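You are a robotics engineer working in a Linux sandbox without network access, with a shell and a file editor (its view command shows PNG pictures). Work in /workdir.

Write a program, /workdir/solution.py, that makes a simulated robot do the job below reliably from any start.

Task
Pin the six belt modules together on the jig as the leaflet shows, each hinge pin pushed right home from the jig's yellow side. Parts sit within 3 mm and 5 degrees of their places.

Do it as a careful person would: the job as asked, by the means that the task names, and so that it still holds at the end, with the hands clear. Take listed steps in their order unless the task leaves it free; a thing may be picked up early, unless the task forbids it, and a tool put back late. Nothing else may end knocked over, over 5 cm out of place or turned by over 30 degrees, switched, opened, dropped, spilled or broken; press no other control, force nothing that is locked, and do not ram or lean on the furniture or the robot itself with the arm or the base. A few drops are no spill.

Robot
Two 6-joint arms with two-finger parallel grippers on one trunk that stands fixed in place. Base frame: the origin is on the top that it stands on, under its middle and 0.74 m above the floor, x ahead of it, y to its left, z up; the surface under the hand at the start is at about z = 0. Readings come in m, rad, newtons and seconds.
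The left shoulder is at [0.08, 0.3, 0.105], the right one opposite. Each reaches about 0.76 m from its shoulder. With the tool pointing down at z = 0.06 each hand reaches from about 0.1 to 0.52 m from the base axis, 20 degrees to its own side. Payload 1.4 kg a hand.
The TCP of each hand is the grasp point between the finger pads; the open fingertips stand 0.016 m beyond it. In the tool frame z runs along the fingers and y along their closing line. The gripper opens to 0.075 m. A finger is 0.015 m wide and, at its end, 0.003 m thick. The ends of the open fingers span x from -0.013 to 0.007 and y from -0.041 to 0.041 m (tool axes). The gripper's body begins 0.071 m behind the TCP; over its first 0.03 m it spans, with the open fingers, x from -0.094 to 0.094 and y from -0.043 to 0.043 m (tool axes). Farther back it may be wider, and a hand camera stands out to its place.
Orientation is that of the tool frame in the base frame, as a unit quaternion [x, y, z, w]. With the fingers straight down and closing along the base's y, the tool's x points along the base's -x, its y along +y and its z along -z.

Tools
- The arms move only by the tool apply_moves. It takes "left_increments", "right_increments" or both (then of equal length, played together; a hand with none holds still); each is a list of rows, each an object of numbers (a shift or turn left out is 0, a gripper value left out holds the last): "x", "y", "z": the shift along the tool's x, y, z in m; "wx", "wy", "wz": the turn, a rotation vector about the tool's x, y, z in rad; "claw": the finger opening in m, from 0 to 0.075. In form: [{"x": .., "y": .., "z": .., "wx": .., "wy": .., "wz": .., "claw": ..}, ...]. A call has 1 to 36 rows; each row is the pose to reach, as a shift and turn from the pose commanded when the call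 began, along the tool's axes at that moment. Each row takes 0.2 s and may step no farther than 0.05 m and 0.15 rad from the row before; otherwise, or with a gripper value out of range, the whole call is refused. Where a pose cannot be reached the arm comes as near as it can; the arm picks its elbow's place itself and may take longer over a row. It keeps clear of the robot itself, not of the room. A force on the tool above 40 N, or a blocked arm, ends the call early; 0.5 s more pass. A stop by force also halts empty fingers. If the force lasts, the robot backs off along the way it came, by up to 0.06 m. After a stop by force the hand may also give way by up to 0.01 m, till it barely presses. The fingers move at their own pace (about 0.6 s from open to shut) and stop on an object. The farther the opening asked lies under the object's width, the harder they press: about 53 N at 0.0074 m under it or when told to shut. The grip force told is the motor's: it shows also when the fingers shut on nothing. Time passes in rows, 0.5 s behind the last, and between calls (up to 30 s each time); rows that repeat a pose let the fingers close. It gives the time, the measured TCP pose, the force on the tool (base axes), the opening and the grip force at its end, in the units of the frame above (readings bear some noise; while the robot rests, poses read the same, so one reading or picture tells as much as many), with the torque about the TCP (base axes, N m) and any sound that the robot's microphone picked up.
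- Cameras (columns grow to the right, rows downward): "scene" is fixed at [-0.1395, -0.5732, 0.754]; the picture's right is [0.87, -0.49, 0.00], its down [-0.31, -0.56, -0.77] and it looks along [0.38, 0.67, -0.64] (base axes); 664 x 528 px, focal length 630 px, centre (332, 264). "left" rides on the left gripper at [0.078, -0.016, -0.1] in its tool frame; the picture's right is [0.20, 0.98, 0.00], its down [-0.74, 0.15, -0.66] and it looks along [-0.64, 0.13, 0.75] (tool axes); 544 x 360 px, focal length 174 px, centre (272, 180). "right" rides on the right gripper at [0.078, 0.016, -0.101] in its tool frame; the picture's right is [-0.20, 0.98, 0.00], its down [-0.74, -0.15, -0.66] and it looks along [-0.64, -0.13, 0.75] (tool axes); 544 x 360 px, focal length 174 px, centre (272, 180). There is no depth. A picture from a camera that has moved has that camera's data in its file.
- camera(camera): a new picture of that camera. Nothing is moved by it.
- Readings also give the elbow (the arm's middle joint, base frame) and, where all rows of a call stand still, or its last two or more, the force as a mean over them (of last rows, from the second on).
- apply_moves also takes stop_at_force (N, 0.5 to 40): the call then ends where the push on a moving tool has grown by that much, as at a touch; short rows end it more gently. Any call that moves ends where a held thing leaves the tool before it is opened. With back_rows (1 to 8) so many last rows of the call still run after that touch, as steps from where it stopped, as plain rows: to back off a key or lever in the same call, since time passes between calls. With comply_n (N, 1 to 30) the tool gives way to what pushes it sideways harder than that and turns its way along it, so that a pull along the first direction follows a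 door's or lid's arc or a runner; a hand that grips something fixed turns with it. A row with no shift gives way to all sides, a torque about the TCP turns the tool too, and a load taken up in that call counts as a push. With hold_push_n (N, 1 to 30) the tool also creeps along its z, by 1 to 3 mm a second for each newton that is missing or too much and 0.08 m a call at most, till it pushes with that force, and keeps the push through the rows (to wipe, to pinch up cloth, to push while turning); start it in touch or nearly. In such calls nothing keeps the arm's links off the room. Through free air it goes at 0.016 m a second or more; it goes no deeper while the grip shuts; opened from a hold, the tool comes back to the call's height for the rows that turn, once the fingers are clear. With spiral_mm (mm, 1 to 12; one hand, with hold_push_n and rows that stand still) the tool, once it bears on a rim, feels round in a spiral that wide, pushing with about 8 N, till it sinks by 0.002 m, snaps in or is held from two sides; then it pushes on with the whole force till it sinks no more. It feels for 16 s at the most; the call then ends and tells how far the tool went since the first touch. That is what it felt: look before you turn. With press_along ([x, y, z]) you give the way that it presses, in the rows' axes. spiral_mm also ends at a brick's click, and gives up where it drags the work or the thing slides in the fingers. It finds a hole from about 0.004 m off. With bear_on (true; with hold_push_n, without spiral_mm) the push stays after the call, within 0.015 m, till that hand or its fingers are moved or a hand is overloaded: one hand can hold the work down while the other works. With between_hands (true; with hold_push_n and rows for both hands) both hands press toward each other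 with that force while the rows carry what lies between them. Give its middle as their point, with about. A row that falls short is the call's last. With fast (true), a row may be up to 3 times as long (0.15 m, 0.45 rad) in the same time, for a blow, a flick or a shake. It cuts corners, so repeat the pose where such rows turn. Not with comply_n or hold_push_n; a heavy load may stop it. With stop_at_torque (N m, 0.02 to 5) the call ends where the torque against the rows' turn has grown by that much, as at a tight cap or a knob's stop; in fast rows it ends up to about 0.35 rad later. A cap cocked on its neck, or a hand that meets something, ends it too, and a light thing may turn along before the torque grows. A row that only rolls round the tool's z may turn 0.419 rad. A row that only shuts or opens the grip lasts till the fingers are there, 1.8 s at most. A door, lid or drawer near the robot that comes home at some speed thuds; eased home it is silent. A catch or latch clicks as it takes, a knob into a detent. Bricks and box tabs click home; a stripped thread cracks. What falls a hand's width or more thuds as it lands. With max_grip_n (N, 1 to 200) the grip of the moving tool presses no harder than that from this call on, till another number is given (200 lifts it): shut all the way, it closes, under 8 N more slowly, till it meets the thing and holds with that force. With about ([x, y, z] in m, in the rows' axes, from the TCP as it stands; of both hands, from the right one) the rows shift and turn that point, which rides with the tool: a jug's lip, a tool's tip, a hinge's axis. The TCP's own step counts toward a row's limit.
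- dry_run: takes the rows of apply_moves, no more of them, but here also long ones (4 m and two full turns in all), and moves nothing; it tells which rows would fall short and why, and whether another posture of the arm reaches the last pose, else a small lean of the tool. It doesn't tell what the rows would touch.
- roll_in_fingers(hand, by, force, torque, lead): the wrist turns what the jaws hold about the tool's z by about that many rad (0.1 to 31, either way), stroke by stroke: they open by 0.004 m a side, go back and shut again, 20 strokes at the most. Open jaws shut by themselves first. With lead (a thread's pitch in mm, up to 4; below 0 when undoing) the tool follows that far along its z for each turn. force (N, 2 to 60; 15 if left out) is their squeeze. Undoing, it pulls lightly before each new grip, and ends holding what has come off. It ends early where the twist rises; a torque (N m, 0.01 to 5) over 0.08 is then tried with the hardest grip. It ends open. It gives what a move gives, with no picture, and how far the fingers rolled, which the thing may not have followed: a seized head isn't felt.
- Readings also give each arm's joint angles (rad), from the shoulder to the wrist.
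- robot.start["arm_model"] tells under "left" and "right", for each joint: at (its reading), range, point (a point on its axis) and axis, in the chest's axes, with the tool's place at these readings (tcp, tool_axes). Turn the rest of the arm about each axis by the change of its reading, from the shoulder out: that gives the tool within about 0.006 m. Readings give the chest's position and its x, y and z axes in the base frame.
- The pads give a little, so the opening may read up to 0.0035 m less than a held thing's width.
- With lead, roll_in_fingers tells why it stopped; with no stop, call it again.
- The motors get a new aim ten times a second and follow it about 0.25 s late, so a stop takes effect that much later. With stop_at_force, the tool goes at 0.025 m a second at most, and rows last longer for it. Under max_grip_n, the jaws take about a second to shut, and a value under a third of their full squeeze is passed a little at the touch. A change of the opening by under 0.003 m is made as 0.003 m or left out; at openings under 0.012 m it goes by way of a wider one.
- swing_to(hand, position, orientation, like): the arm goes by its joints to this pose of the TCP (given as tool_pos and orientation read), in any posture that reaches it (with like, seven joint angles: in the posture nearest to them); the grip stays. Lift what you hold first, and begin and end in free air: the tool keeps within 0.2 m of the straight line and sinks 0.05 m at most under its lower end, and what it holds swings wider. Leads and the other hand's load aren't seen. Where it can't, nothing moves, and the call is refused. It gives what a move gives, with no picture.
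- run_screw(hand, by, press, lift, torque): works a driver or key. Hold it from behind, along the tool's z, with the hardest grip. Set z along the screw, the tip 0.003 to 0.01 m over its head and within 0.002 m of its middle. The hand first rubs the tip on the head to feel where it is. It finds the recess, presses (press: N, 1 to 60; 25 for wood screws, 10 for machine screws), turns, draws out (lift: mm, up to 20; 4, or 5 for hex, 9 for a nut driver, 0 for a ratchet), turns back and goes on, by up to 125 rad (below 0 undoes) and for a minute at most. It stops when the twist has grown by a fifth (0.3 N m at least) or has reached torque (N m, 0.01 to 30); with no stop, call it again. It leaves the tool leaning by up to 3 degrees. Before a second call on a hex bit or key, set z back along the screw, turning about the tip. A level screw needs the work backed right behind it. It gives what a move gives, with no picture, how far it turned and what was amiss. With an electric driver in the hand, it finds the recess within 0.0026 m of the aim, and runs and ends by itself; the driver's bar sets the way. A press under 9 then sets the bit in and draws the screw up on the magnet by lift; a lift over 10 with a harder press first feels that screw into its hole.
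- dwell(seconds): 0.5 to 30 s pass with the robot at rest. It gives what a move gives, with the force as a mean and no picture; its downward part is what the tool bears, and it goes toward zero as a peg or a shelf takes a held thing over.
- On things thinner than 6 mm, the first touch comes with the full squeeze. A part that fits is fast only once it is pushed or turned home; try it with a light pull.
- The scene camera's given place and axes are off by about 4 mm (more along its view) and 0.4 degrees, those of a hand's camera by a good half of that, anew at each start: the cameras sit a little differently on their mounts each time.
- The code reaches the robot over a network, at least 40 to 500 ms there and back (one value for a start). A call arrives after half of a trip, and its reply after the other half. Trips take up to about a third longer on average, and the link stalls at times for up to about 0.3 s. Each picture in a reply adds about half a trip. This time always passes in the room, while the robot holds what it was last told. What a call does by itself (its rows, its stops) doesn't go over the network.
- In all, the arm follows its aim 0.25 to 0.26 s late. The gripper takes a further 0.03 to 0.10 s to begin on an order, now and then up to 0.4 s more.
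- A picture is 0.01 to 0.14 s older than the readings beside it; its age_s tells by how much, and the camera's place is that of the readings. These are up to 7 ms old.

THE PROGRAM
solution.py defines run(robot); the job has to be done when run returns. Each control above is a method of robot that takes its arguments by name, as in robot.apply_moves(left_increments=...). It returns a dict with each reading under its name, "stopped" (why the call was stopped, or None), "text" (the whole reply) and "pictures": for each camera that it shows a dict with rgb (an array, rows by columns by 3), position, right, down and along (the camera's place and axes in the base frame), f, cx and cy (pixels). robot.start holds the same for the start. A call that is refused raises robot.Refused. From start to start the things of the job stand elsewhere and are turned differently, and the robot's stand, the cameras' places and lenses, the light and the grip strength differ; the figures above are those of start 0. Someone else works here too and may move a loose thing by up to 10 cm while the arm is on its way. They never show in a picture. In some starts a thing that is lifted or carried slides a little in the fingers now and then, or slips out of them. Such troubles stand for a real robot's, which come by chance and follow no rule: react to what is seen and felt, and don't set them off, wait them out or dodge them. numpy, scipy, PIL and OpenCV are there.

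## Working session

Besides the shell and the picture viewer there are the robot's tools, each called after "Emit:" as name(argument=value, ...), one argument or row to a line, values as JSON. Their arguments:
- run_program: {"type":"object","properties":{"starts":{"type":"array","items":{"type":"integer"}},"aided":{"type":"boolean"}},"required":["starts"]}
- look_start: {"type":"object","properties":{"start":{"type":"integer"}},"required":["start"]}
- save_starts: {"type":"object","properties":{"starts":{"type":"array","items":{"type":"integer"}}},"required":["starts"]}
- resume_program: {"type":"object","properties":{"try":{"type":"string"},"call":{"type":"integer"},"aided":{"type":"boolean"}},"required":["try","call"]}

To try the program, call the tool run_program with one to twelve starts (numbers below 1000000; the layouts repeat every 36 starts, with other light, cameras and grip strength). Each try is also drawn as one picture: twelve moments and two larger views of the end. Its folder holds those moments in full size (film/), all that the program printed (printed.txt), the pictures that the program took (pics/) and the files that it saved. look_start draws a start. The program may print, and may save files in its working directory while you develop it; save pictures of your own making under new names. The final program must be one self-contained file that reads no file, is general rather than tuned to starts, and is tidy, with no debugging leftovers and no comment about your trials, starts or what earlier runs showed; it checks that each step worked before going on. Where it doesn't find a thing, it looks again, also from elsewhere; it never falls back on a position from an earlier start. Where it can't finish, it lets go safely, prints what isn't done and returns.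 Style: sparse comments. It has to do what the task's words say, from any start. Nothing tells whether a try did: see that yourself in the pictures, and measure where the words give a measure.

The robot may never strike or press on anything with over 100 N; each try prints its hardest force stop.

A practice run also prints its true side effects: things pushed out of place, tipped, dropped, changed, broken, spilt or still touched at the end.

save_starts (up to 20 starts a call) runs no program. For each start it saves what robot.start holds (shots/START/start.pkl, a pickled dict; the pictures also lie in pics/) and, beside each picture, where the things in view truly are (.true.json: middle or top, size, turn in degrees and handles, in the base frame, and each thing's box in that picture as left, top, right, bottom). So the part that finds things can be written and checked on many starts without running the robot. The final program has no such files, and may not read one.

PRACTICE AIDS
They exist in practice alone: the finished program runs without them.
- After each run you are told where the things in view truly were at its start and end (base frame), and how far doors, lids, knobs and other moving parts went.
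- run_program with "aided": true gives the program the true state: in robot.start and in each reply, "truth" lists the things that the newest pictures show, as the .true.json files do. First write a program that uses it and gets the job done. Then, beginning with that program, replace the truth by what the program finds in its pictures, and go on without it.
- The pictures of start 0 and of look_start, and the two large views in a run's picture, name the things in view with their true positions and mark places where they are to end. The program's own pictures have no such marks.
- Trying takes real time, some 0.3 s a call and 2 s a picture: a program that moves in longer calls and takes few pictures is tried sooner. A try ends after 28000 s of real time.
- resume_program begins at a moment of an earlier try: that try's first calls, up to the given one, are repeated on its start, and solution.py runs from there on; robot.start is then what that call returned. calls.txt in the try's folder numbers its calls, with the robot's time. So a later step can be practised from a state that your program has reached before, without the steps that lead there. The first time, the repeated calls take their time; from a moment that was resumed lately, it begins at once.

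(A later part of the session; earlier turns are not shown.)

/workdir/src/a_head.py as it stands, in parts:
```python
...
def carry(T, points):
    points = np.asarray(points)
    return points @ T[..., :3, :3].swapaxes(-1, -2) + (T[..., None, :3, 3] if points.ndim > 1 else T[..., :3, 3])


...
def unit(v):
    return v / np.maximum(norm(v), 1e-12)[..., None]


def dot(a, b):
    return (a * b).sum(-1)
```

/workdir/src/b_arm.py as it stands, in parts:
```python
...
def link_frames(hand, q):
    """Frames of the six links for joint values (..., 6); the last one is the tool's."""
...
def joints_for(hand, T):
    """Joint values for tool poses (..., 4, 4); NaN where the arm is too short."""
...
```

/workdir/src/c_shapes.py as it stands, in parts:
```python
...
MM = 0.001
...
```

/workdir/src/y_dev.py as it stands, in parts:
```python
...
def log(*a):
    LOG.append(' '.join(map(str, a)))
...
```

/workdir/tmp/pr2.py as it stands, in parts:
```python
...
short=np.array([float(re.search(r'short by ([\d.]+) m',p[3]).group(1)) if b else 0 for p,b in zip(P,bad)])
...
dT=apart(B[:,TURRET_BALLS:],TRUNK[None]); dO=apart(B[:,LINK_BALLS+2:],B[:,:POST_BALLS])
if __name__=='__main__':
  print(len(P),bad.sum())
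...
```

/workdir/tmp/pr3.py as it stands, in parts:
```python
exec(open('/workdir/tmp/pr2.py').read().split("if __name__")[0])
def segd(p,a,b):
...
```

View /workdir/tmp/a.png

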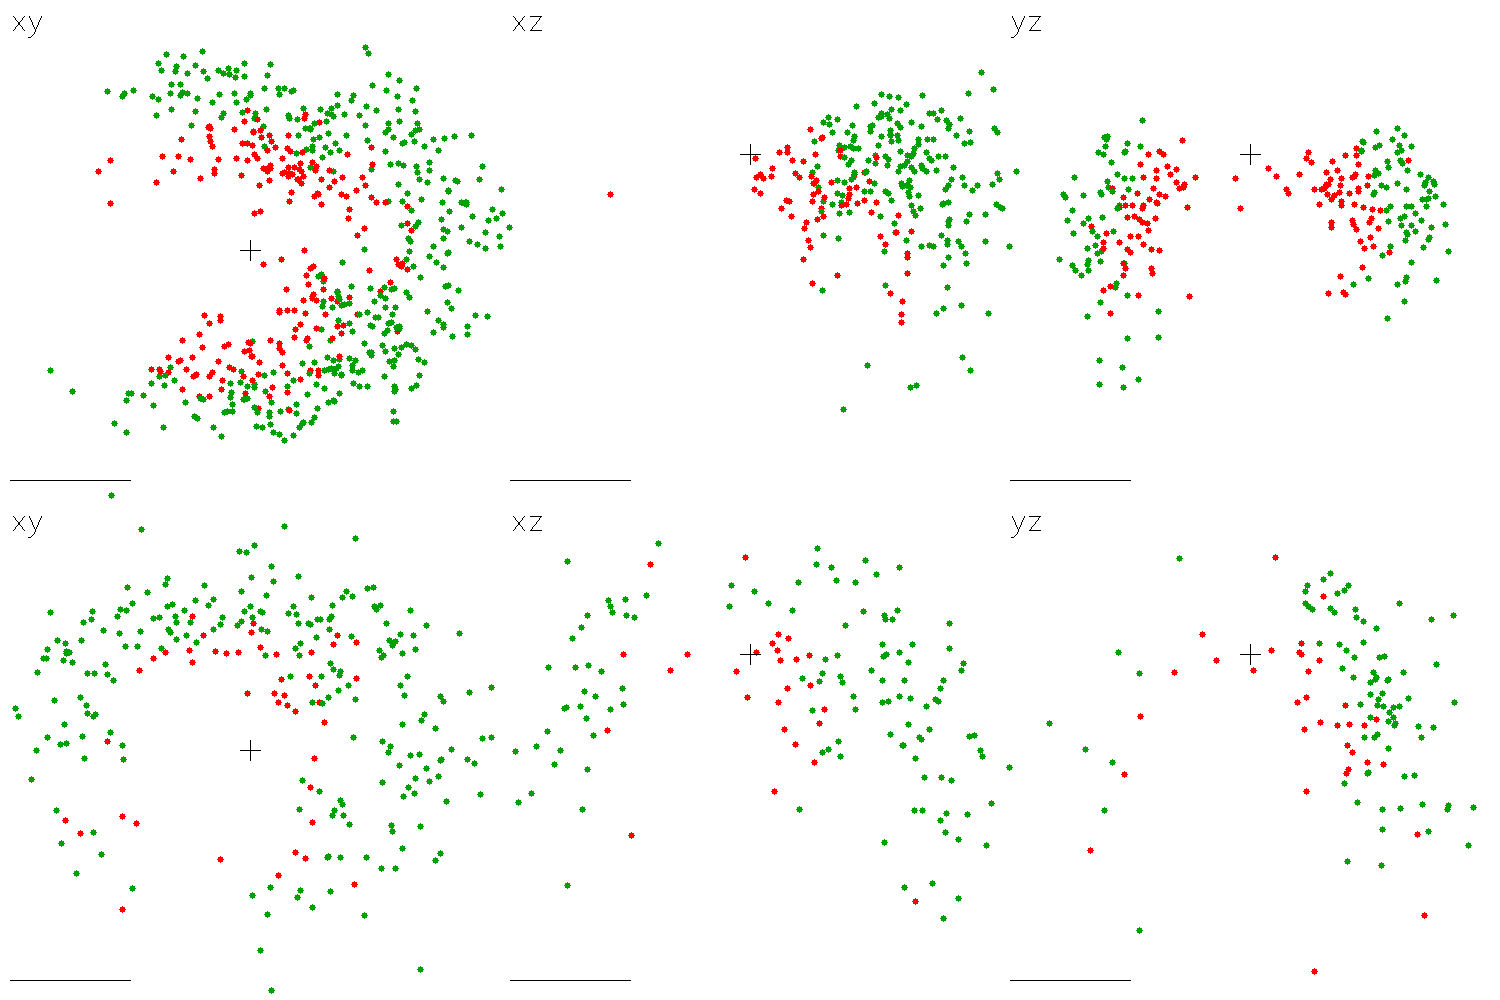

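```bash
cd /workdir && cat > tmp/pr4.py <<'E'
exec(open('/workdir/tmp/pr2.py').read().split("if __name__")[0])
from scipy.optimize import least_squares
# where was the arm stopped?  contact pose = target backed off by 'short' along the approach
p=T[:,:3,3]; v=unit((p-np.where(p[:,1:2]<-.15,[.06,-.3,0],0))*[1,1,0]+[.05,0,0]); v=unit(.1*v+.03*X)
Tc=T.copy(); Tc[:,:3,3]+=v*short[:,None]; qc=joints_for('right',Tc); use=bad&(short<.03)&np.isfinite(qc).all(1)
Fc=link_frames('right',qc[use]); FF=np.concatenate([F,Fc]); n=len(F)
hand0=np.array([(-70,30,-76,25),(-70,-30,-76,25),(-10,30,-76,25),(-10,-30,-76,25),(87,16,-111,23),(-20,50,-60,15),(-20,-50,-60,15),(0,40,0,5),(0,-40,0,5),(-44,0,-130,35),(-40,45,-90,20),(-40,-45,-90,20),(30,10,-120,15)],float)
wrist0=np.array([(0,0,0,36),(-40,0,60,35)],float)
obs0=np.array([(0,0,20,39),(0,0,62,39),(20,0,105,40),(0,0,60,34),(0,0,120,34),(0,0,180,34),(0,0,15,58),(-4,0,75,40),(-20,0,130,28),(-36,0,180,28),(-52,0,230,28),(-67,0,280,28),(-83,0,330,28)],float)
x0=np.r_[hand0.ravel(),wrist0.ravel(),obs0.ravel()]
def split(x): return x[:hand0.size].reshape(-1,4)*MM,x[hand0.size:hand0.size+wrist0.size].reshape(-1,4)*MM,x[-obs0.size:].reshape(-1,4)*MM
def D(x,soft=.002):
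    h,w,o=split(x)
    a=np.concatenate([carry(FF[:,5],h[:,:3]),carry(FF[:,3],w[:,:3])],1); ra=np.r_[h[:,3],w[:,3]]
    b=np.concatenate([carry(FF[:,0],o[:3,:3]),carry(FF[:,1],o[3:6,:3]),np.broadcast_to(o[6:,:3],(len(FF),len(o)-6,3))],1)
    d=np.sqrt(dot(a,a)[...,None]+dot(b,b)[:,None]-2*a@b.swapaxes(1,2))-ra[:,None]-o[:,3]
    D.d=d; m=d.min((1,2)); return m-soft*np.log(np.exp(-(d-m[:,None,None])/soft).sum((1,2)))
def res(x):
    d=D(x)/MM
    return np.r_[np.logaddexp(0,np.where(bad,d[:n],-d[:n])/2+.5)*1.,d[n:]*.25,(x-x0)/np.r_[np.full(hand0.size,25),np.full(len(x)-hand0.size,10)]]
r=least_squares(res,x0,loss='soft_l1',max_nfev=40)
d=D(r.x)[:n]; print('wrong',((d<0)!=bad).sum(),'of',n,'worst missed',np.sort(d[bad])[-12:]*1e3,'worst false',np.sort(d[~bad])[:8]*1e3)
h,w,o=split(r.x); k=D.d[:n][bad].reshape(bad.sum(),-1).argmin(1)
for i,b in enumerate(np.r_[h,w]): print('hand',b*1e3,(k//len(o)==i).sum())
for i,b in enumerate(o): print('obs',b*1e3,(k%len(o)==i).sum())
E
time python tmp/pr4.py
```

```text
wrong 84 of 1411 worst missed [15.1 16.2 17.8 18.1 18.5 20.2 20.7 21.6 22.1 26.9 29.1 31.5] worst false [-17.  -13.4  -8.2  -6.7  -6.5  -6.4  -6.1  -5.5]
hand [-80.1  51.1 -55.1  14.7] 19
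hand [-75.7 -37.6 -42.4  18.6] 14
hand [  0.5  21.6 -67.9  22.4] 5
hand [ 13.4 -37.4 -54.7  11.9] 29
hand [  86.7   21.2 -110.3   20. ] 54
hand [ -6.   39.9 -41.4  24.8] 86
hand [ 20.3 -76.8 -47.8  -1. ] 38
hand [-5.4 31.1 16.9 10.1] 40
hand [ -0.5 -40.   12.8   2.9] 18
hand [ -49.     4.2 -127.7   36.4] 1
hand [-35.   38.7 -89.4  11.3] 1
hand [-40.9 -62.4 -76.9  12.2] 20
hand [  26.6   14.1 -123.6    6.7] 0
hand [ 50.1  53.5 -18.8  21.6] 2
hand [-66.8   3.3  55.9  41.6] 9
obs [ 2.2 -0.2 20.2 41.2] 1
obs [-1.2 -1.2 62.1 37.3] 0
obs [34.4  1.1 85.9 41.3] 194
obs [-3.7  2.4 42.7 45.9] 62
obs [  3.5  10.6 104.1  27.5] 7
obs [  0.  -0. 180.  34.] 0
obs [-4.   5.7 16.1 62.6] 25
obs [ 0.7 -5.5 65.5 41.2] 25
obs [ -6.5  -0.9 131.1  16.5] 6
obs [-31.6   8.6 180.7  24.7] 7
obs [-62.9   1.9 221.5  26.7] 4
obs [-67.4  -6.9 284.6  22. ] 4
obs [-87.   -6.9 330.1  22.4] 1
real	0m15.332s
user	0m19.141s
sys	0m0.064s
```

```bash
cd /workdir && ls && wc -l src/* && cat build.sh && cat src/a_head.py src/b_arm.py src/c_shapes.py
```

```text
build.sh
cal.py
pics
runs
shots
solution.py
src
start0
tmp
   60 src/a_head.py
   64 src/b_arm.py
  130 src/c_shapes.py
  111 src/d_belief.py
  289 src/e_view.py
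  246 src/f_motion.py
  219 src/g_scene.py
  501 src/h_job.py
   67 src/y_dev.py
   10 src/z_run.py
 1697 total
#!/bin/sh
cd /workdir; cat src/[a-x]_*.py src/y_dev.py src/z_run.py > solution.py; python -c "import ast;ast.parse(open('solution.py').read())"
import collections
import contextlib
import itertools

import cv2
import numpy as np
from scipy.spatial import ConvexHull
from scipy.spatial.transform import Rotation

X, Y, Z = np.eye(3)


# ---------------------------------------------------------------- poses

def rot(vector):
    return cv2.Rodrigues(np.asarray(vector, float))[0]


def rotvec(matrix):
    return Rotation.from_matrix(matrix).as_rotvec()


def pose(p=(0, 0, 0), R=np.eye(3)):
    T = np.eye(4)
    T[:3, :3], T[:3, 3] = R, p
    return T


def inv(T):
    return pose(-T[:3, :3].T @ T[:3, 3], T[:3, :3].T)


def carry(T, points):
    points = np.asarray(points)
    return points @ T[..., :3, :3].swapaxes(-1, -2) + (T[..., None, :3, 3] if points.ndim > 1 else T[..., :3, 3])


def nudged(T, step):
    return pose(T[:3, 3] + step[:3], rot(step[3:]) @ T[:3, :3])


def gap(A, B):
    """The shift and turn, in base axes, that take pose A to pose B."""
    return np.r_[B[:3, 3] - A[:3, 3], rotvec(B[:3, :3] @ A[:3, :3].T)]


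def skew(v):
    return np.array([[0, -v[2], v[1]], [v[2], 0, -v[0]], [-v[1], v[0], 0]])


def norm(v):
    return np.linalg.norm(v, axis=-1)


def unit(v):
    return v / np.maximum(norm(v), 1e-12)[..., None]


def dot(a, b):
    return (a * b).sum(-1)


# ---------------------------------------------------------------- kinematics
# Joint values are those of the left arm; the right arm is its mirror image.

SIDE = {"left": 1, "right": -1}
LOW = np.array([-2.583, -1.536, 0.035, -1.536, 0.035, -2.059])
HIGH = np.array([3.019, 2.059, 3.054, 1.536, 3.107, 2.059])
OFFSETS = np.array([[.06, .3, 0], [.02, 0, .105], [0, 0, .264], [-.06, 0, .245], [0, 0, .074], [0, 0, .1663]])
AXES = np.array([-Z, Y, Y, Y, -X, -Z])
ZEROS = np.array([0, 0, 0, 0, np.pi / 2, 0])
TCP_OFFSET = 0.044
DOWN = np.diag([-1., 1., -1.])


def link_frames(hand, q):
    """Frames of the six links for joint values (..., 6); the last one is the tool's."""
    q = np.asarray(q) - ZEROS
    frames, T = [], np.eye(4)
    for j, (offset, axis) in enumerate(zip(OFFSETS, AXES)):
        K, angle = skew(axis), q[..., j, None, None]
        step = np.tile(pose(offset), q.shape[:-1] + (1, 1))
        step[..., :3, :3] += np.sin(angle) * K + (1 - np.cos(angle)) * (K @ K)
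        T = T @ step
        frames.append(T)
    frames[-1] = T @ pose(TCP_OFFSET * X)
    mirror = np.array([1, SIDE[hand], 1, 1])
    return np.stack(frames, -3) * np.outer(mirror, mirror)


def tool_pose(hand, q):
    return link_frames(hand, q)[..., 5, :, :]


def joints_for(hand, T):
    """Joint values for tool poses (..., 4, 4); NaN where the arm is too short."""
    mirror = np.array([1, SIDE[hand], 1, 1])
    T = T * np.outer(mirror, mirror)
    x, y, z, p = np.moveaxis(T[..., :3, :], -1, 0)
    wrist = p - OFFSETS[5, 2] * z - TCP_OFFSET * x - OFFSETS[0]
    heading = np.arctan2(wrist[..., 1], wrist[..., 0])
    out = np.stack([np.cos(heading), np.sin(heading), 0 * heading], -1)
    across = np.cross(Z, out)
    pitch = np.arctan2(dot(z, out), z[..., 2]) % (2 * np.pi)
    u = dot(wrist, out) - OFFSETS[4, 2] * np.sin(pitch) - OFFSETS[1, 0]
    v = wrist[..., 2] - OFFSETS[4, 2] * np.cos(pitch) - OFFSETS[1, 2]
    upper, fore = norm(OFFSETS[2:4])
    with np.errstate(invalid="ignore"):
        bend = np.arccos((u * u + v * v - upper ** 2 - fore ** 2) / (2 * upper * fore))
    shoulder = np.arctan2(u, v) - np.arctan2(fore * np.sin(bend), upper + fore * np.cos(bend))
    elbow = bend + np.arctan2(-OFFSETS[3, 0], OFFSETS[3, 2])
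    return np.stack([-heading, shoulder, elbow, pitch - shoulder - elbow,
                     np.arccos(np.clip(-dot(z, across), -1, 1)),
                     np.arctan2(-dot(x, across), dot(y, across))], -1)


def slack(q):
    """How far the joints are from their limits, in rad."""
    return np.nan_to_num(np.minimum(q - LOW, HIGH - q), nan=-1).min(-1)


def jacobian(hand, q):
    T = tool_pose(hand, q)
    return np.stack([gap(T, moved) for moved in tool_pose(hand, q + 1e-5 * np.eye(6))], 1) / 1e-5


# ---------------------------------------------------------------- shapes (drawn in mm)

MM = 0.001
TABLE, WHITE, BLUE, YELLOW, ORANGE, DARK, STEEL, OTHER = range(8)


def box(x0, x1, y0, y1, z0, z1):
    return np.array(list(itertools.product((x0, x1), (y0, y1), (z0, z1))), float)


def lathe(profile, y=0.0, sides=16):
    angles = (np.arange(sides) + .5) * 2 * np.pi / sides
    return np.array([(x, y + 1.006 * r * np.cos(a), 1.006 * r * np.sin(a)) for x, r in profile for a in angles])


class Solid:
    """A convex piece of one colour."""

    def __init__(self, corners, colour, outlined=True):
        self.corners, self.colour, self.edges = corners * MM, colour, []
        hull = ConvexHull(self.corners)
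        self.planes = np.unique(hull.equations.round(7), axis=0)
        self.centre = self.corners.mean(0)
        self.radius = norm(self.corners - self.centre).max()
        normals = hull.equations[:, :3]
        for i, k in itertools.product(range(len(normals) * outlined), range(3)):
            j = hull.neighbors[i, k]
            if j > i and normals[i] @ normals[j] < .9999:
                self.edges.append((*self.corners[np.delete(hull.simplices[i], k)], normals[i], normals[j]))

    def outside(self, points):
        """A lower bound of the distance; below zero inside."""
        beyond = norm(np.maximum(np.maximum(self.corners.min(0) - points, points - self.corners.max(0)), 0))
        return np.maximum((points @ self.planes[:, :3].T + self.planes[:, 3]).max(-1), np.where(beyond > 0, beyond, -1))

    def entry(self, origin, rays):
        slope = rays @ self.planes[:, :3].T
        with np.errstate(divide="ignore", invalid="ignore"):
            t = -(self.planes[:, :3] @ origin + self.planes[:, 3]) / slope
        near, far = np.where(slope < 0, t, 0).max(1), np.where(slope > 0, t, np.inf).min(1)
        return np.where(near < far - 1e-4, near, np.inf)


class Shape:
    """Solids with sample points on their edges, and coarser blocks to keep clear of."""

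    def __init__(self, solids, blocks=(), spacing=1.5 * MM):
        self.solids, self.blocks = solids, [Solid(b, OTHER, False) for b in blocks]
        self.corners = np.vstack([s.corners for s in solids])
        samples = [np.zeros((0, 13))]
        for solid in solids:
            twins = [s for s in solids if s is not solid and s.colour == solid.colour]
            rows = [np.r_[a + (b - a) * (k + .5) / n, unit(b - a), n1, n2, norm(b - a) / n]
                    for a, b, n1, n2 in solid.edges for n in [round(norm(b - a) / spacing)] for k in range(n)]
            rows = np.reshape(rows, (-1, 13))
            for twin in twins:
                rows = rows[twin.outside(rows[:, :3]) > 1e-5]
            samples.append(rows)
        self.points, self.tangents, self.faces_a, self.faces_b, lengths = np.split(np.vstack(samples), [3, 6, 9, 12], 1)
        self.lengths = lengths[:, 0]


def module_shape(colour):
    """x runs along the hinges; the origin is the middle of the slot."""
    solids, blocks = [], [box(-27.5, 27.5, -10.2, 10.2, -8, 8)]
    for turn in ([1, 1, 1], [-1, -1, 1]):
        solids += [Solid(box(11, 27.5, -10.2, 10.2, -7.9, 7.9) * turn, colour),
                   Solid(box(-11, 11, 5, 10.2, -7.9, 7.9) * turn, colour)]
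        for x in (23.3, 4.65, -14.):
            solids += [Solid(lathe([(x - 4.2, 7.6), (x + 4.2, 7.6)], 19.1) * turn, colour),
                       Solid(box(x - 4.2, x + 4.2, 10.2, 19.1, -7.45, 7.45) * turn, colour, False)]
        blocks.append(lathe([(-18.2, 7.8), (27.5, 7.8)], 19.1, 8) * turn)
    if colour == BLUE:
        blocks.append(box(-26.8, 26.8, -2.3, 2.3, 7.9, 35.9))
        solids.append(Solid(blocks[-1], colour))
    return Shape(solids, blocks)


def jig_shape():
    blocks = [box(-29.6, 29.6, -149.7, 149.7, 0, 5.1), box(-17.9, 17.9, -124.6, 124.6, 5.1, 35.2)]
    solids = [Solid(b, DARK) for b in blocks]
    solids += [Solid(box(-29.7, -17.9, -125, 125, 5.1, 5.3), YELLOW), Solid(box(-18.1, -17.9, -125, 125, 5.7, 29.5), YELLOW)]
    for y in PEGS / MM:
        peg = np.vstack([box(-10.5, 10.5, -4.5, 4.5, 35.2, 43.2), box(-8.65, 8.65, -2.7, 2.7, 49.4, 49.4)])
        solids.append(Solid(peg + y * Y, STEEL))
    return Shape(solids, blocks + [box(-10.5, 10.5, -99.5, 99.5, 35.2, 49.4)], 2 * MM)


def pin_shape():
    """x runs from the head to the tip."""
    head, shaft = [(-34, 6), (-22, 6)], [(-22, 2.58), (28, 2.58), (34, 1.2)]
    return Shape([Solid(lathe(head), ORANGE), Solid(lathe(shaft, sides=12), STEEL)],
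                 [lathe(head, sides=8), lathe(shaft, sides=8)], 1.0 * MM)


def rack_shape():
    blocks = [box(-23.5, 23.5, -104.4, 104.4, 0, 4.5), box(-23.5, -17.5, -104.4, 104.4, 4.5, 18),
              box(17.5, 23.5, -104.4, 104.4, 4.5, 18)]
    lugs = [box(-23.5, -17.5, -6.5, 6.5, 18, 23) + y * Y for y in CRADLES[:, 1] / MM]
    return Shape([Solid(b, DARK) for b in blocks], blocks + lugs, 2 * MM)


def leaflet_shape():
    """The printed side faces -x; the origin is the middle of its foot."""
    prism = np.array([(x, y, z) for y in (-210, 210) for x, z in ((0, 0), (193, 0), (116, 265), (108, 265))], float)
    return Shape([Solid(prism, OTHER, False)], [prism])


def finger_shape(side):
    """In the tool's axes, with the pad at y = 0."""
    cuts = [[(6, 0, 14.2), (6, 2.7, 14.2), (-5.8, 0, 13.3), (-5.8, 2.7, 13.3)],
            [(6.4, .7, -12.8), (6.4, 7.3, -12.8), (-29.6, .9, -12.8), (-29.6, 3.6, -12.8)],
            [(6.4, 3.4, -54.5), (6.4, 24.8, -54.5), (-57.5, 2.3, -54.5), (-57.5, 5, -54.5)]]
    solids = [Solid(np.array(a + b) * [1, side, 1], DARK) for a, b in zip(cuts, cuts[1:])]
    blocks = [np.array(cuts[0] + cuts[1]), np.vstack([box(-31, 6.4, 1, 9, -12.8, -12.8), box(-60, 6.4, 3, 25, -54.5, -54.5)])]
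    return Shape(solids + [Solid(box(-60, 8, 1, 27, -71, -54.5) * [1, side, 1], DARK, False)], blocks, 2 * MM)


PEGS = (2.5 - np.arange(6)) * 38 * MM
HINGES = (PEGS[1:] + PEGS[:-1]) / 2
BELT = (WHITE, BLUE, WHITE, WHITE, BLUE, WHITE)     # the leaflet's order, from the left
BELT_HEIGHT, BELT_HALF_WIDTH, MODULE_HALF_HEIGHT = 43.2 * MM, 27.5 * MM, 8 * MM
PIN_HALF, PIN_NECK, HEAD_MIDDLE, HEAD_RADIUS = 34 * MM, -22 * MM, -28 * MM, 6 * MM
CRADLES = np.array([(-3.4, y, 21) for y in (86, 41, 0, -45, -86)]) * MM

SHAPES = {WHITE: module_shape(WHITE), BLUE: module_shape(BLUE), ORANGE: pin_shape(), "jig": jig_shape(),
          "rack": rack_shape(), "leaflet": leaflet_shape(), "finger+": finger_shape(1), "finger-": finger_shape(-1),
          "palm": Shape([Solid(box(-94, 12, -45, 45, -92, -57), DARK, False)])}
```

```bash
cd /workdir && cat src/d_belief.py src/e_view.py
```

```text
# ---------------------------------------------------------------- what is believed to be where

class Unknown:
    """Six numbers of the belief."""

    def __init__(self, world, value, sigma):
        self.world, self.value = world, value
        self.slot = slice(len(world.cov), len(world.cov) + 6)
        world.cov = np.pad(world.cov, (0, 6))
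        world.unknowns.append(self)
        self.forget(sigma)

    def forget(self, sigma):
        self.fade(0.0, sigma)

    def fade(self, kept, sigma):
        cov = self.world.cov
        cov[self.slot] *= kept
        cov[:, self.slot] *= kept
        self.doubt(np.sqrt(1 - kept ** 2) * np.asarray(sigma))

    def doubt(self, sigma):
        self.world.cov[self.slot, self.slot] += np.diag(np.square(sigma))

    def shift(self, step):
        self.value = self.value + step


class Body(Unknown):
    """A pose on a parent (a body, an arm, or None for the table), uncertain in its own axes."""

    def __init__(self, world, kind, T, sigma, parent=None):
        super().__init__(world, T, sigma)
        self.kind, self.parent, self.present = kind, parent, kind is not None

    @property
    def shape(self):
        return SHAPES[self.kind]

    @property
    def pose(self):
        return self.value if self.parent is None else self.parent.pose @ self.value

    @property
    def place(self):
        return self.pose[:3, 3]

    def put(self, T, sigma, parent=None):
        self.value, self.parent, self.present = T, parent, True
        self.forget(sigma)

    def shift(self, step):
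        self.value = self.value @ pose(step[:3], rot(step[3:]))

    def sway(self):
        """How the body moves, as a twist about the base origin, with each number of the belief."""
        H = np.zeros((6, len(self.world.cov))) if self.parent is None else self.parent.sway()
        H[:, self.slot] += twist_at(self.place) @ np.kron(np.eye(2), self.pose[:3, :3])
        return H


def twist_at(point):
    A = np.eye(6)
    A[:3, 3:] = skew(point)
    return A


def spread(along, up, tilt, yaw):
    return np.array([along, along, up, tilt, tilt, yaw])


class World:
    def __init__(self):
        self.cov, self.unknowns, self.arms = np.zeros((0, 0)), [], []

    @property
    def bodies(self):
        return [u for u in self.unknowns if isinstance(u, Body) and u.present]

    def shift(self, step):
        for unknown in self.unknowns:
            if step[unknown.slot].any():
                unknown.shift(step[unknown.slot])

    def save(self):
        return self.cov.copy(), [dict(vars(u)) for u in self.unknowns]

    def restore(self, saved):
        self.cov = saved[0].copy()
        for unknown, state in zip(self.unknowns, saved[1]):
            vars(unknown).update(state)


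def cast(bodies, origin, rays):
    """For unit rays: the distance to what is hit first, its colour and its number in bodies (-1: none)."""
    with np.errstate(divide="ignore"):
        depth = np.where(rays[:, 2] < 0, (-MM - origin[2]) / rays[:, 2], 9.0)
    colour, owner = np.where(rays[:, 2] < 0, TABLE, OTHER), np.full(len(rays), -1)
    for number, body in enumerate(bodies):
        T = inv(body.pose)
        start, local = carry(T, origin), rays @ T[:3, :3].T
        for solid in body.shape.solids:
            toward = solid.centre - start
            near = np.flatnonzero((local @ toward) ** 2 > toward @ toward - solid.radius ** 2)
            if len(near):
                entry = solid.entry(start, local[near])
                first = entry < depth[near]
                depth[near[first]], colour[near[first]], owner[near[first]] = entry[first], solid.colour, number
    return depth, colour, owner


# ---------------------------------------------------------------- pictures

def ramp(value, zero, one):
    return np.clip((value - zero) / (one - zero), 0, 1)


def table_colour(images):
    pixels = np.vstack([image.reshape(-1, 3)[::7] for image in images]) + 4.0
    red, blue = np.log(pixels[:, 1] / pixels[:, 0]), np.log(pixels[:, 1] / pixels[:, 2])
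    green = (pixels[:, 1] > 45) & (red > .05) & (blue > 0) & (red + blue > .25) & (red + blue < 1.2)
    return np.median(pixels[green], 0) - 4 if green.sum() > 500 else np.array([102., 123., 105.])


def colour_maps(rgb, table):
    """How well each pixel suits each colour, judged against the table's green."""
    logs = np.log((cv2.GaussianBlur(rgb.astype(np.float32), (0, 0), .6) + 8) / np.float32(table + 8))
    a, b, light = logs[..., 0] - logs[..., 1], logs[..., 2] - logs[..., 1], logs.mean(-1)
    blue, orange = ramp(b - a, .2, .45), ramp(a, .42, .6) * ramp(b, .15, 0)
    yellow = ramp(b, -.12, -.35) * (1 - orange) * ramp(a, .1, .2)
    plain = np.clip(1 - blue - orange - yellow, 0, 1)
    green = plain * ramp(a + b, .21, .11) * ramp(light, -1.2, -.7) * ramp(light, .65, .45)
    grey = plain - green
    return np.stack([green, grey * ramp(light, -.9, .1), blue, yellow, orange, grey * ramp(light, .1, -.4),
                     grey + .4 * green, np.full_like(a, .5)])


class View:
    """A picture with the camera that took it and how the arms stood."""

    def __init__(self, world, camera, picture, table):
        self.world, self.camera, self.rgb = world, camera, picture["rgb"]
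        self.focal, self.centre = picture["f"], np.array([picture["cx"], picture["cy"]]) - .5
        self.size = np.array(self.rgb.shape[1::-1])
        self.postures = [(arm.read, arm.width) for arm in world.arms]
        self.maps = colour_maps(self.rgb, table)
        root = np.sqrt(self.rgb.astype(np.float32) / 255)
        light = root @ np.float32([.3, .59, .11])
        self.tones = np.dstack([light, root[..., 0] - light, root[..., 2] - light])
        self.blurred = {}
        self.open = self.unhidden()

    def recall(self):
        for arm, posture in zip(self.world.arms, self.postures):
            arm.assume(*posture)

    def pixels(self, seen):
        return seen[..., :2] / np.maximum(seen[..., 2:], .005) * self.focal + self.centre

    def project(self, points):
        return self.pixels(carry(inv(self.camera.pose), points))

    def rays(self, uv):
        return unit(np.c_[(uv - self.centre) / self.focal, np.ones(len(uv))]) @ self.camera.pose[:3, :3].T

    def ground(self, uv, height):
        """Where a pixel's ray meets a level plane."""
        ray, origin = self.rays(np.array([uv]))[0], self.camera.place
        return origin + ray * (height - origin[2]) / min(ray[2], -.02)

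    def inside(self, uv, border=0):
        return ((uv >= border) & (uv <= self.size - 1 - border)).all(-1)

    def at(self, image, uv, *layer):
        u, v = np.moveaxis(np.clip(uv + .5, 0, self.size - 1).astype(np.int32), -1, 0)
        return image[(*layer, v, u)]

    def soft(self, blur):
        if blur not in self.blurred:
            self.blurred[blur] = np.stack([cv2.GaussianBlur(m, (0, 0), blur) for m in self.maps]) if blur else self.maps
        return self.blurred[blur]

    def outline(self, body):
        mask = np.zeros(self.rgb.shape[:2], np.uint8)
        T = inv(self.camera.pose) @ body.pose
        for solid in body.shape.solids:
            seen = carry(T, solid.corners)
            if seen[:, 2].max() > .01:
                cv2.fillConvexPoly(mask, cv2.convexHull(self.pixels(seen).round().astype(np.int32)), 1)
        return mask

    def unhidden(self):
        """Where no arm but the camera's own gripper may stand in the way."""
        mask = np.ones(self.rgb.shape[:2], np.uint8)
        balls = [TRUNK] + [arm.balls(arm.q)[:LINK_BALLS if arm is self.camera.parent else None] for arm in self.world.arms]
        for *place, radius in np.vstack(balls):
            seen = carry(inv(self.camera.pose), place)
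            if seen[2] > 1.2 * radius:
                rim = cv2.convexHull(self.pixels(seen + radius * BALL).round().astype(np.int32))
                cv2.fillConvexPoly(mask, rim, 0)
        return mask > 0

    def beyond_gripper(self, group=()):
        """The open part of the picture, less the own gripper and its load unless these are looked at."""
        arm, mask = self.camera.parent, self.open
        if arm is not None and not any(body.parent is arm for body in group):
            for body in self.world.bodies:
                if body.parent is arm:
                    mask = mask & (cv2.dilate(self.outline(body), np.ones((3, 3))) == 0)
        return mask

    def blobs(self, colour, height, least):
        """Patches of a colour as (place, area, share of table around), reckoned on a level plane."""
        free = self.beyond_gripper()
        strong = self.maps[colour] > (.75 if colour == WHITE else .5)
        mask = cv2.morphologyEx((strong & free).astype(np.uint8), cv2.MORPH_CLOSE, np.ones((3, 3)))
        _, _, stats, middles = cv2.connectedComponentsWithStats(mask)
        found = []
        for pixels, uv in zip(stats[1:, 4], middles[1:]):
            if pixels >= 4:
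                place, right, down = (self.ground(uv + step, height) for step in ([0, 0], [1, 0], [0, 1]))
                area = pixels * norm(np.cross(right - place, down - place))
                if area > least and -.1 < place[0] < .75 and abs(place[1]) < .9:
                    ring = self.project(place * [1, 1, 0] + .05 * RING)
                    ring = ring[self.inside(ring) & self.at(free, ring)]
                    found.append((place, area, self.at(self.maps[TABLE], ring).sum() / max(len(ring), 1)))
        return found


RING = np.array([(np.cos(a), np.sin(a), 0) for a in np.arange(24) * np.pi / 12])
BALL = unit(np.array([p for p in itertools.product((-1, 0, 1), repeat=3) if any(p)], float))


class Fit:
    """Brings the belief about a group of bodies into line with one picture."""

    def __init__(self, view, group):
        self.view, self.group, self.world = view, group, view.world
        self.others = [body for body in self.world.bodies if body not in group]
        self.open = view.beyond_gripper(group)
        self.step = np.zeros(len(self.world.cov))
        self.rng = np.random.default_rng(0)

    def move(self, step):
        self.world.shift(step)
        self.step += step

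    def patches(self, count):
        """Points on the group and just around it, with the colours that they should show."""
        view, origin = self.view, self.view.camera.place
        shape = np.max([view.outline(body) for body in self.group], 0)
        rim = int(np.clip(np.sqrt(shape.sum()) / 7, 2, 12))
        v, u = np.nonzero(cv2.dilate(shape, cv2.getStructuringElement(cv2.MORPH_ELLIPSE, (2 * rim + 1,) * 2)))
        rays = view.rays(np.c_[u, v][self.rng.permutation(len(u))[:count]])
        depth, colour, owner = cast(self.group, origin, rays)
        own = owner >= 0
        if own.sum() < 8:
            return None
        nearest = (rays @ rays[own].T).argmax(1)
        depth = np.where(own, depth, np.minimum(depth, depth[own][nearest]))
        behind, backdrop, _ = cast(self.others, origin, rays)
        keep = (behind > depth - MM) & (own | (backdrop != OTHER))
        colour = np.where(own, colour, backdrop)[keep]
        kinds = colour + 8 * own[keep]
        weight = np.bincount(kinds)[kinds] ** -.5
        return (origin + rays * depth[:, None])[keep], colour, weight / max(weight.sum(), 1e-9), own[keep]

    def agreement(self, uv, colour, weight, blur):
        seen = weight * (self.view.inside(uv) & self.view.at(self.open, uv))
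        return (dot(seen, self.view.at(self.view.soft(blur), uv, colour)) + .35 * (1 - seen.sum(-1))), seen.sum(-1)

    def search(self, tries):
        """Cross-entropy search on the colours, within the present doubt."""
        view = self.view
        H = self.group[0].sway() - view.camera.sway()
        values, vectors = np.linalg.eigh(H @ self.world.cov @ H.T)
        vectors, roots = vectors[:, values > 1e-12], np.sqrt(values[values > 1e-12])
        to_state = self.world.cov @ H.T @ vectors / roots
        where, scatter = np.zeros(len(roots)), 1.3 * np.eye(len(roots))
        for _ in range(3):
            found = self.patches(600)
            if found is None or not len(found[0]):
                return
            points, colour, weight, _ = found
            T, twists = inv(view.camera.pose), (vectors * roots).T
            flow = np.float32((twists[:, None, :3] + np.cross(twists[:, None, 3:], points)) @ T[:3, :3].T)
            seen, best = np.float32(carry(T, points)), np.zeros(len(roots))
            for _ in range(4):
                steps = best + self.rng.normal(size=(tries, len(roots))) @ scatter.T
                steps[0] = best
                uv = view.pixels(seen + np.tensordot(np.float32(steps), flow, 1))
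                reach = np.median(norm(uv - uv[0]))
                if reach < .8:
                    break
                score = self.agreement(uv, colour, weight, int(2 ** np.clip(np.log2(reach / 4) // 1, -1, 3)))[0]
                elite = steps[np.argsort(.002 * dot(steps + where, steps + where) - score)[:tries // 14]]
                best = elite[:len(elite) // 2].mean(0)
                scatter = np.linalg.cholesky(.8 * np.atleast_2d(np.cov(elite.T)) + .2 * scatter @ scatter.T)
                tries = min(tries, 250)
            self.move(to_state @ best)
            where += best
            if reach < .8:
                return

    def edges(self):
        """Per body, the edge samples in sight and the colours on their two sides."""
        view, origin, found = self.view, self.view.camera.place, []
        for body in self.group:
            shape, T = body.shape, body.pose
            sight = shape.points - carry(inv(T), origin)
            a, b = dot(shape.faces_a, sight) < 0, dot(shape.faces_b, sight) < 0
            ahead = (carry(T, shape.points) - origin) @ view.camera.pose[:3, 2] > .02
            index = np.flatnonzero(ahead & ((a != b) | (a & b & (dot(shape.faces_a, shape.faces_b) < .85))))
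            uv = self.lay(body, index)[1]
            index = index[view.inside(uv, 4) & view.at(self.open, uv)]
            points, uv, normal, length = self.lay(body, index)
            rays = view.rays(np.vstack([uv, uv - 1.3 * normal, uv + 1.3 * normal]))
            depth, colour, owner = (x.reshape(3, -1) for x in cast(self.group + self.others, origin, rays))
            distance = norm(points - origin)
            crowded = ((owner[1:] >= len(self.group)) & (depth[1:] < distance - 3 * MM)).any(0)
            keep = (depth[0] > distance - .8 * MM) & ~crowded
            found.append((body, index[keep], colour[1:, keep], np.minimum(length[keep], 3)))
        return found

    def lay(self, body, index):
        shape, T = body.shape, body.pose
        points = carry(T, shape.points[index])
        uv = self.view.project(points)
        along = (self.view.project(points + 1e-4 * shape.tangents[index] @ T[:3, :3].T) - uv) / 1e-4
        return points, uv, unit(along)[:, ::-1] * [1, -1], norm(along) * shape.lengths[index]

    def trace(self, uv, normal, colours, reach):
        """The likeliest edge on each normal, and the trust in it."""
        view, offsets = self.view, np.arange(-reach - 1, reach + 1.01, .5)
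        line, profile = uv[:, None] + offsets[:, None] * normal[:, None], 0
        for side in (-.8, 0, .8):
            spots = np.float32(line + side * normal[:, None, ::-1] * [-1, 1])
            profile += cv2.remap(view.tones, spots[..., 0], spots[..., 1], cv2.INTER_LINEAR, borderMode=cv2.BORDER_REPLICATE) / 3
        slope, offsets = norm(profile[:, 3:] - profile[:, :-3]), offsets[1:-2] + .25
        before, here, after = slope[:, :-2], slope[:, 1:-1], slope[:, 2:]
        offsets = offsets[1:-1] + .25 * np.clip((before - after) / np.minimum(before - 2 * here + after, -1e-6), -1, 1)
        suits = 1
        for colour, side in zip(colours, (-1.6, 1.6)):
            spots = uv[:, None] + (offsets + side)[..., None] * normal[:, None]
            suits = suits * (.2 + .8 * view.at(view.maps, spots, colour[:, None]))
        trust = ((here >= before) & (here > after)) * ramp(here, .02, .08) * np.sqrt(suits)
        pick = np.arange(len(uv)), (trust * np.exp(-.5 * (offsets / (.6 * reach)) ** 2)).argmax(1)
        return uv + offsets[pick][:, None] * normal, trust[pick]

    def refine(self, reaches):
        """Iterated Kalman update on the edges; gives the share of them that were found."""
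        view, cov = self.view, self.world.cov
        for k, reach in enumerate(reaches):
            if k in (0, len(reaches) - 2):
                edges = [edge for edge in self.edges() if len(edge[1])]
            marks = []
            for body, index, colours, length in edges:
                _, uv, normal, _ = self.lay(body, index)
                target, trust = self.trace(uv, normal, colours, reach)
                border = np.where(colours[0] != colours[1], 1, .5 if reach < 3 else .1)
                marks.append((body, index, target, normal, trust, length * border))
            for _ in range(2):
                A, b, self.found = np.zeros_like(cov), np.zeros(len(cov)), {}
                T, own = view.camera.pose, view.camera.sway()
                for body, index, target, normal, trust, length in marks:
                    points = carry(body.pose, body.shape.points[index])
                    seen = carry(inv(T), points)
                    miss = dot(target - view.pixels(seen), normal)
                    pull = np.c_[normal, -dot(normal, seen[:, :2]) / seen[:, 2]] * view.focal / seen[:, 2:] @ T[:3, :3].T
                    J, H = np.c_[pull, np.cross(points, pull)], body.sway() - own
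                    weight = length * trust / (1 + (miss / (.33 * reach)) ** 2) / EDGE_NOISE ** 2
                    A += H.T @ (J.T * weight @ J) @ H
                    b += H.T @ (J.T @ (weight * miss))
                    self.found[body] = np.array([dot(length, np.minimum(2 * trust, 1) * (abs(miss) < .8)), length.sum()])
                gain = np.linalg.solve(np.eye(len(cov)) + cov @ A, cov)
                self.move(gain @ (b + A @ self.step) - self.step)
        self.world.cov = (gain + gain.T) / 2
        hits, self.length = sum(self.found.values(), np.zeros(2))
        return hits / max(self.length, 30)

    def run(self, tries=250):
        """Fits, and gives a score from 0 to 1."""
        if tries:
            self.search(tries)
        self.edge_score = self.refine((4, 3, 2, 1.5))
        found, self.colour_score, self.seen = self.patches(1200), 0.0, 0.0
        if found is not None and len(found[0]):
            points, colour, weight, own = found
            uv = self.view.project(points)
            scores = []
            for part in (own, ~own):
                seen = weight * part * self.view.at(self.open, uv)
                scores.append((dot(seen, self.view.at(self.view.maps, uv, colour)) + 1e-4) / (seen.sum() + 2e-4))
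            self.colour_score = min(scores[0], np.mean(scores))
        return np.sqrt(self.edge_score * self.colour_score)


EDGE_NOISE = 2.0    # px, for one px of edge; generous, since neighbours err alike
```

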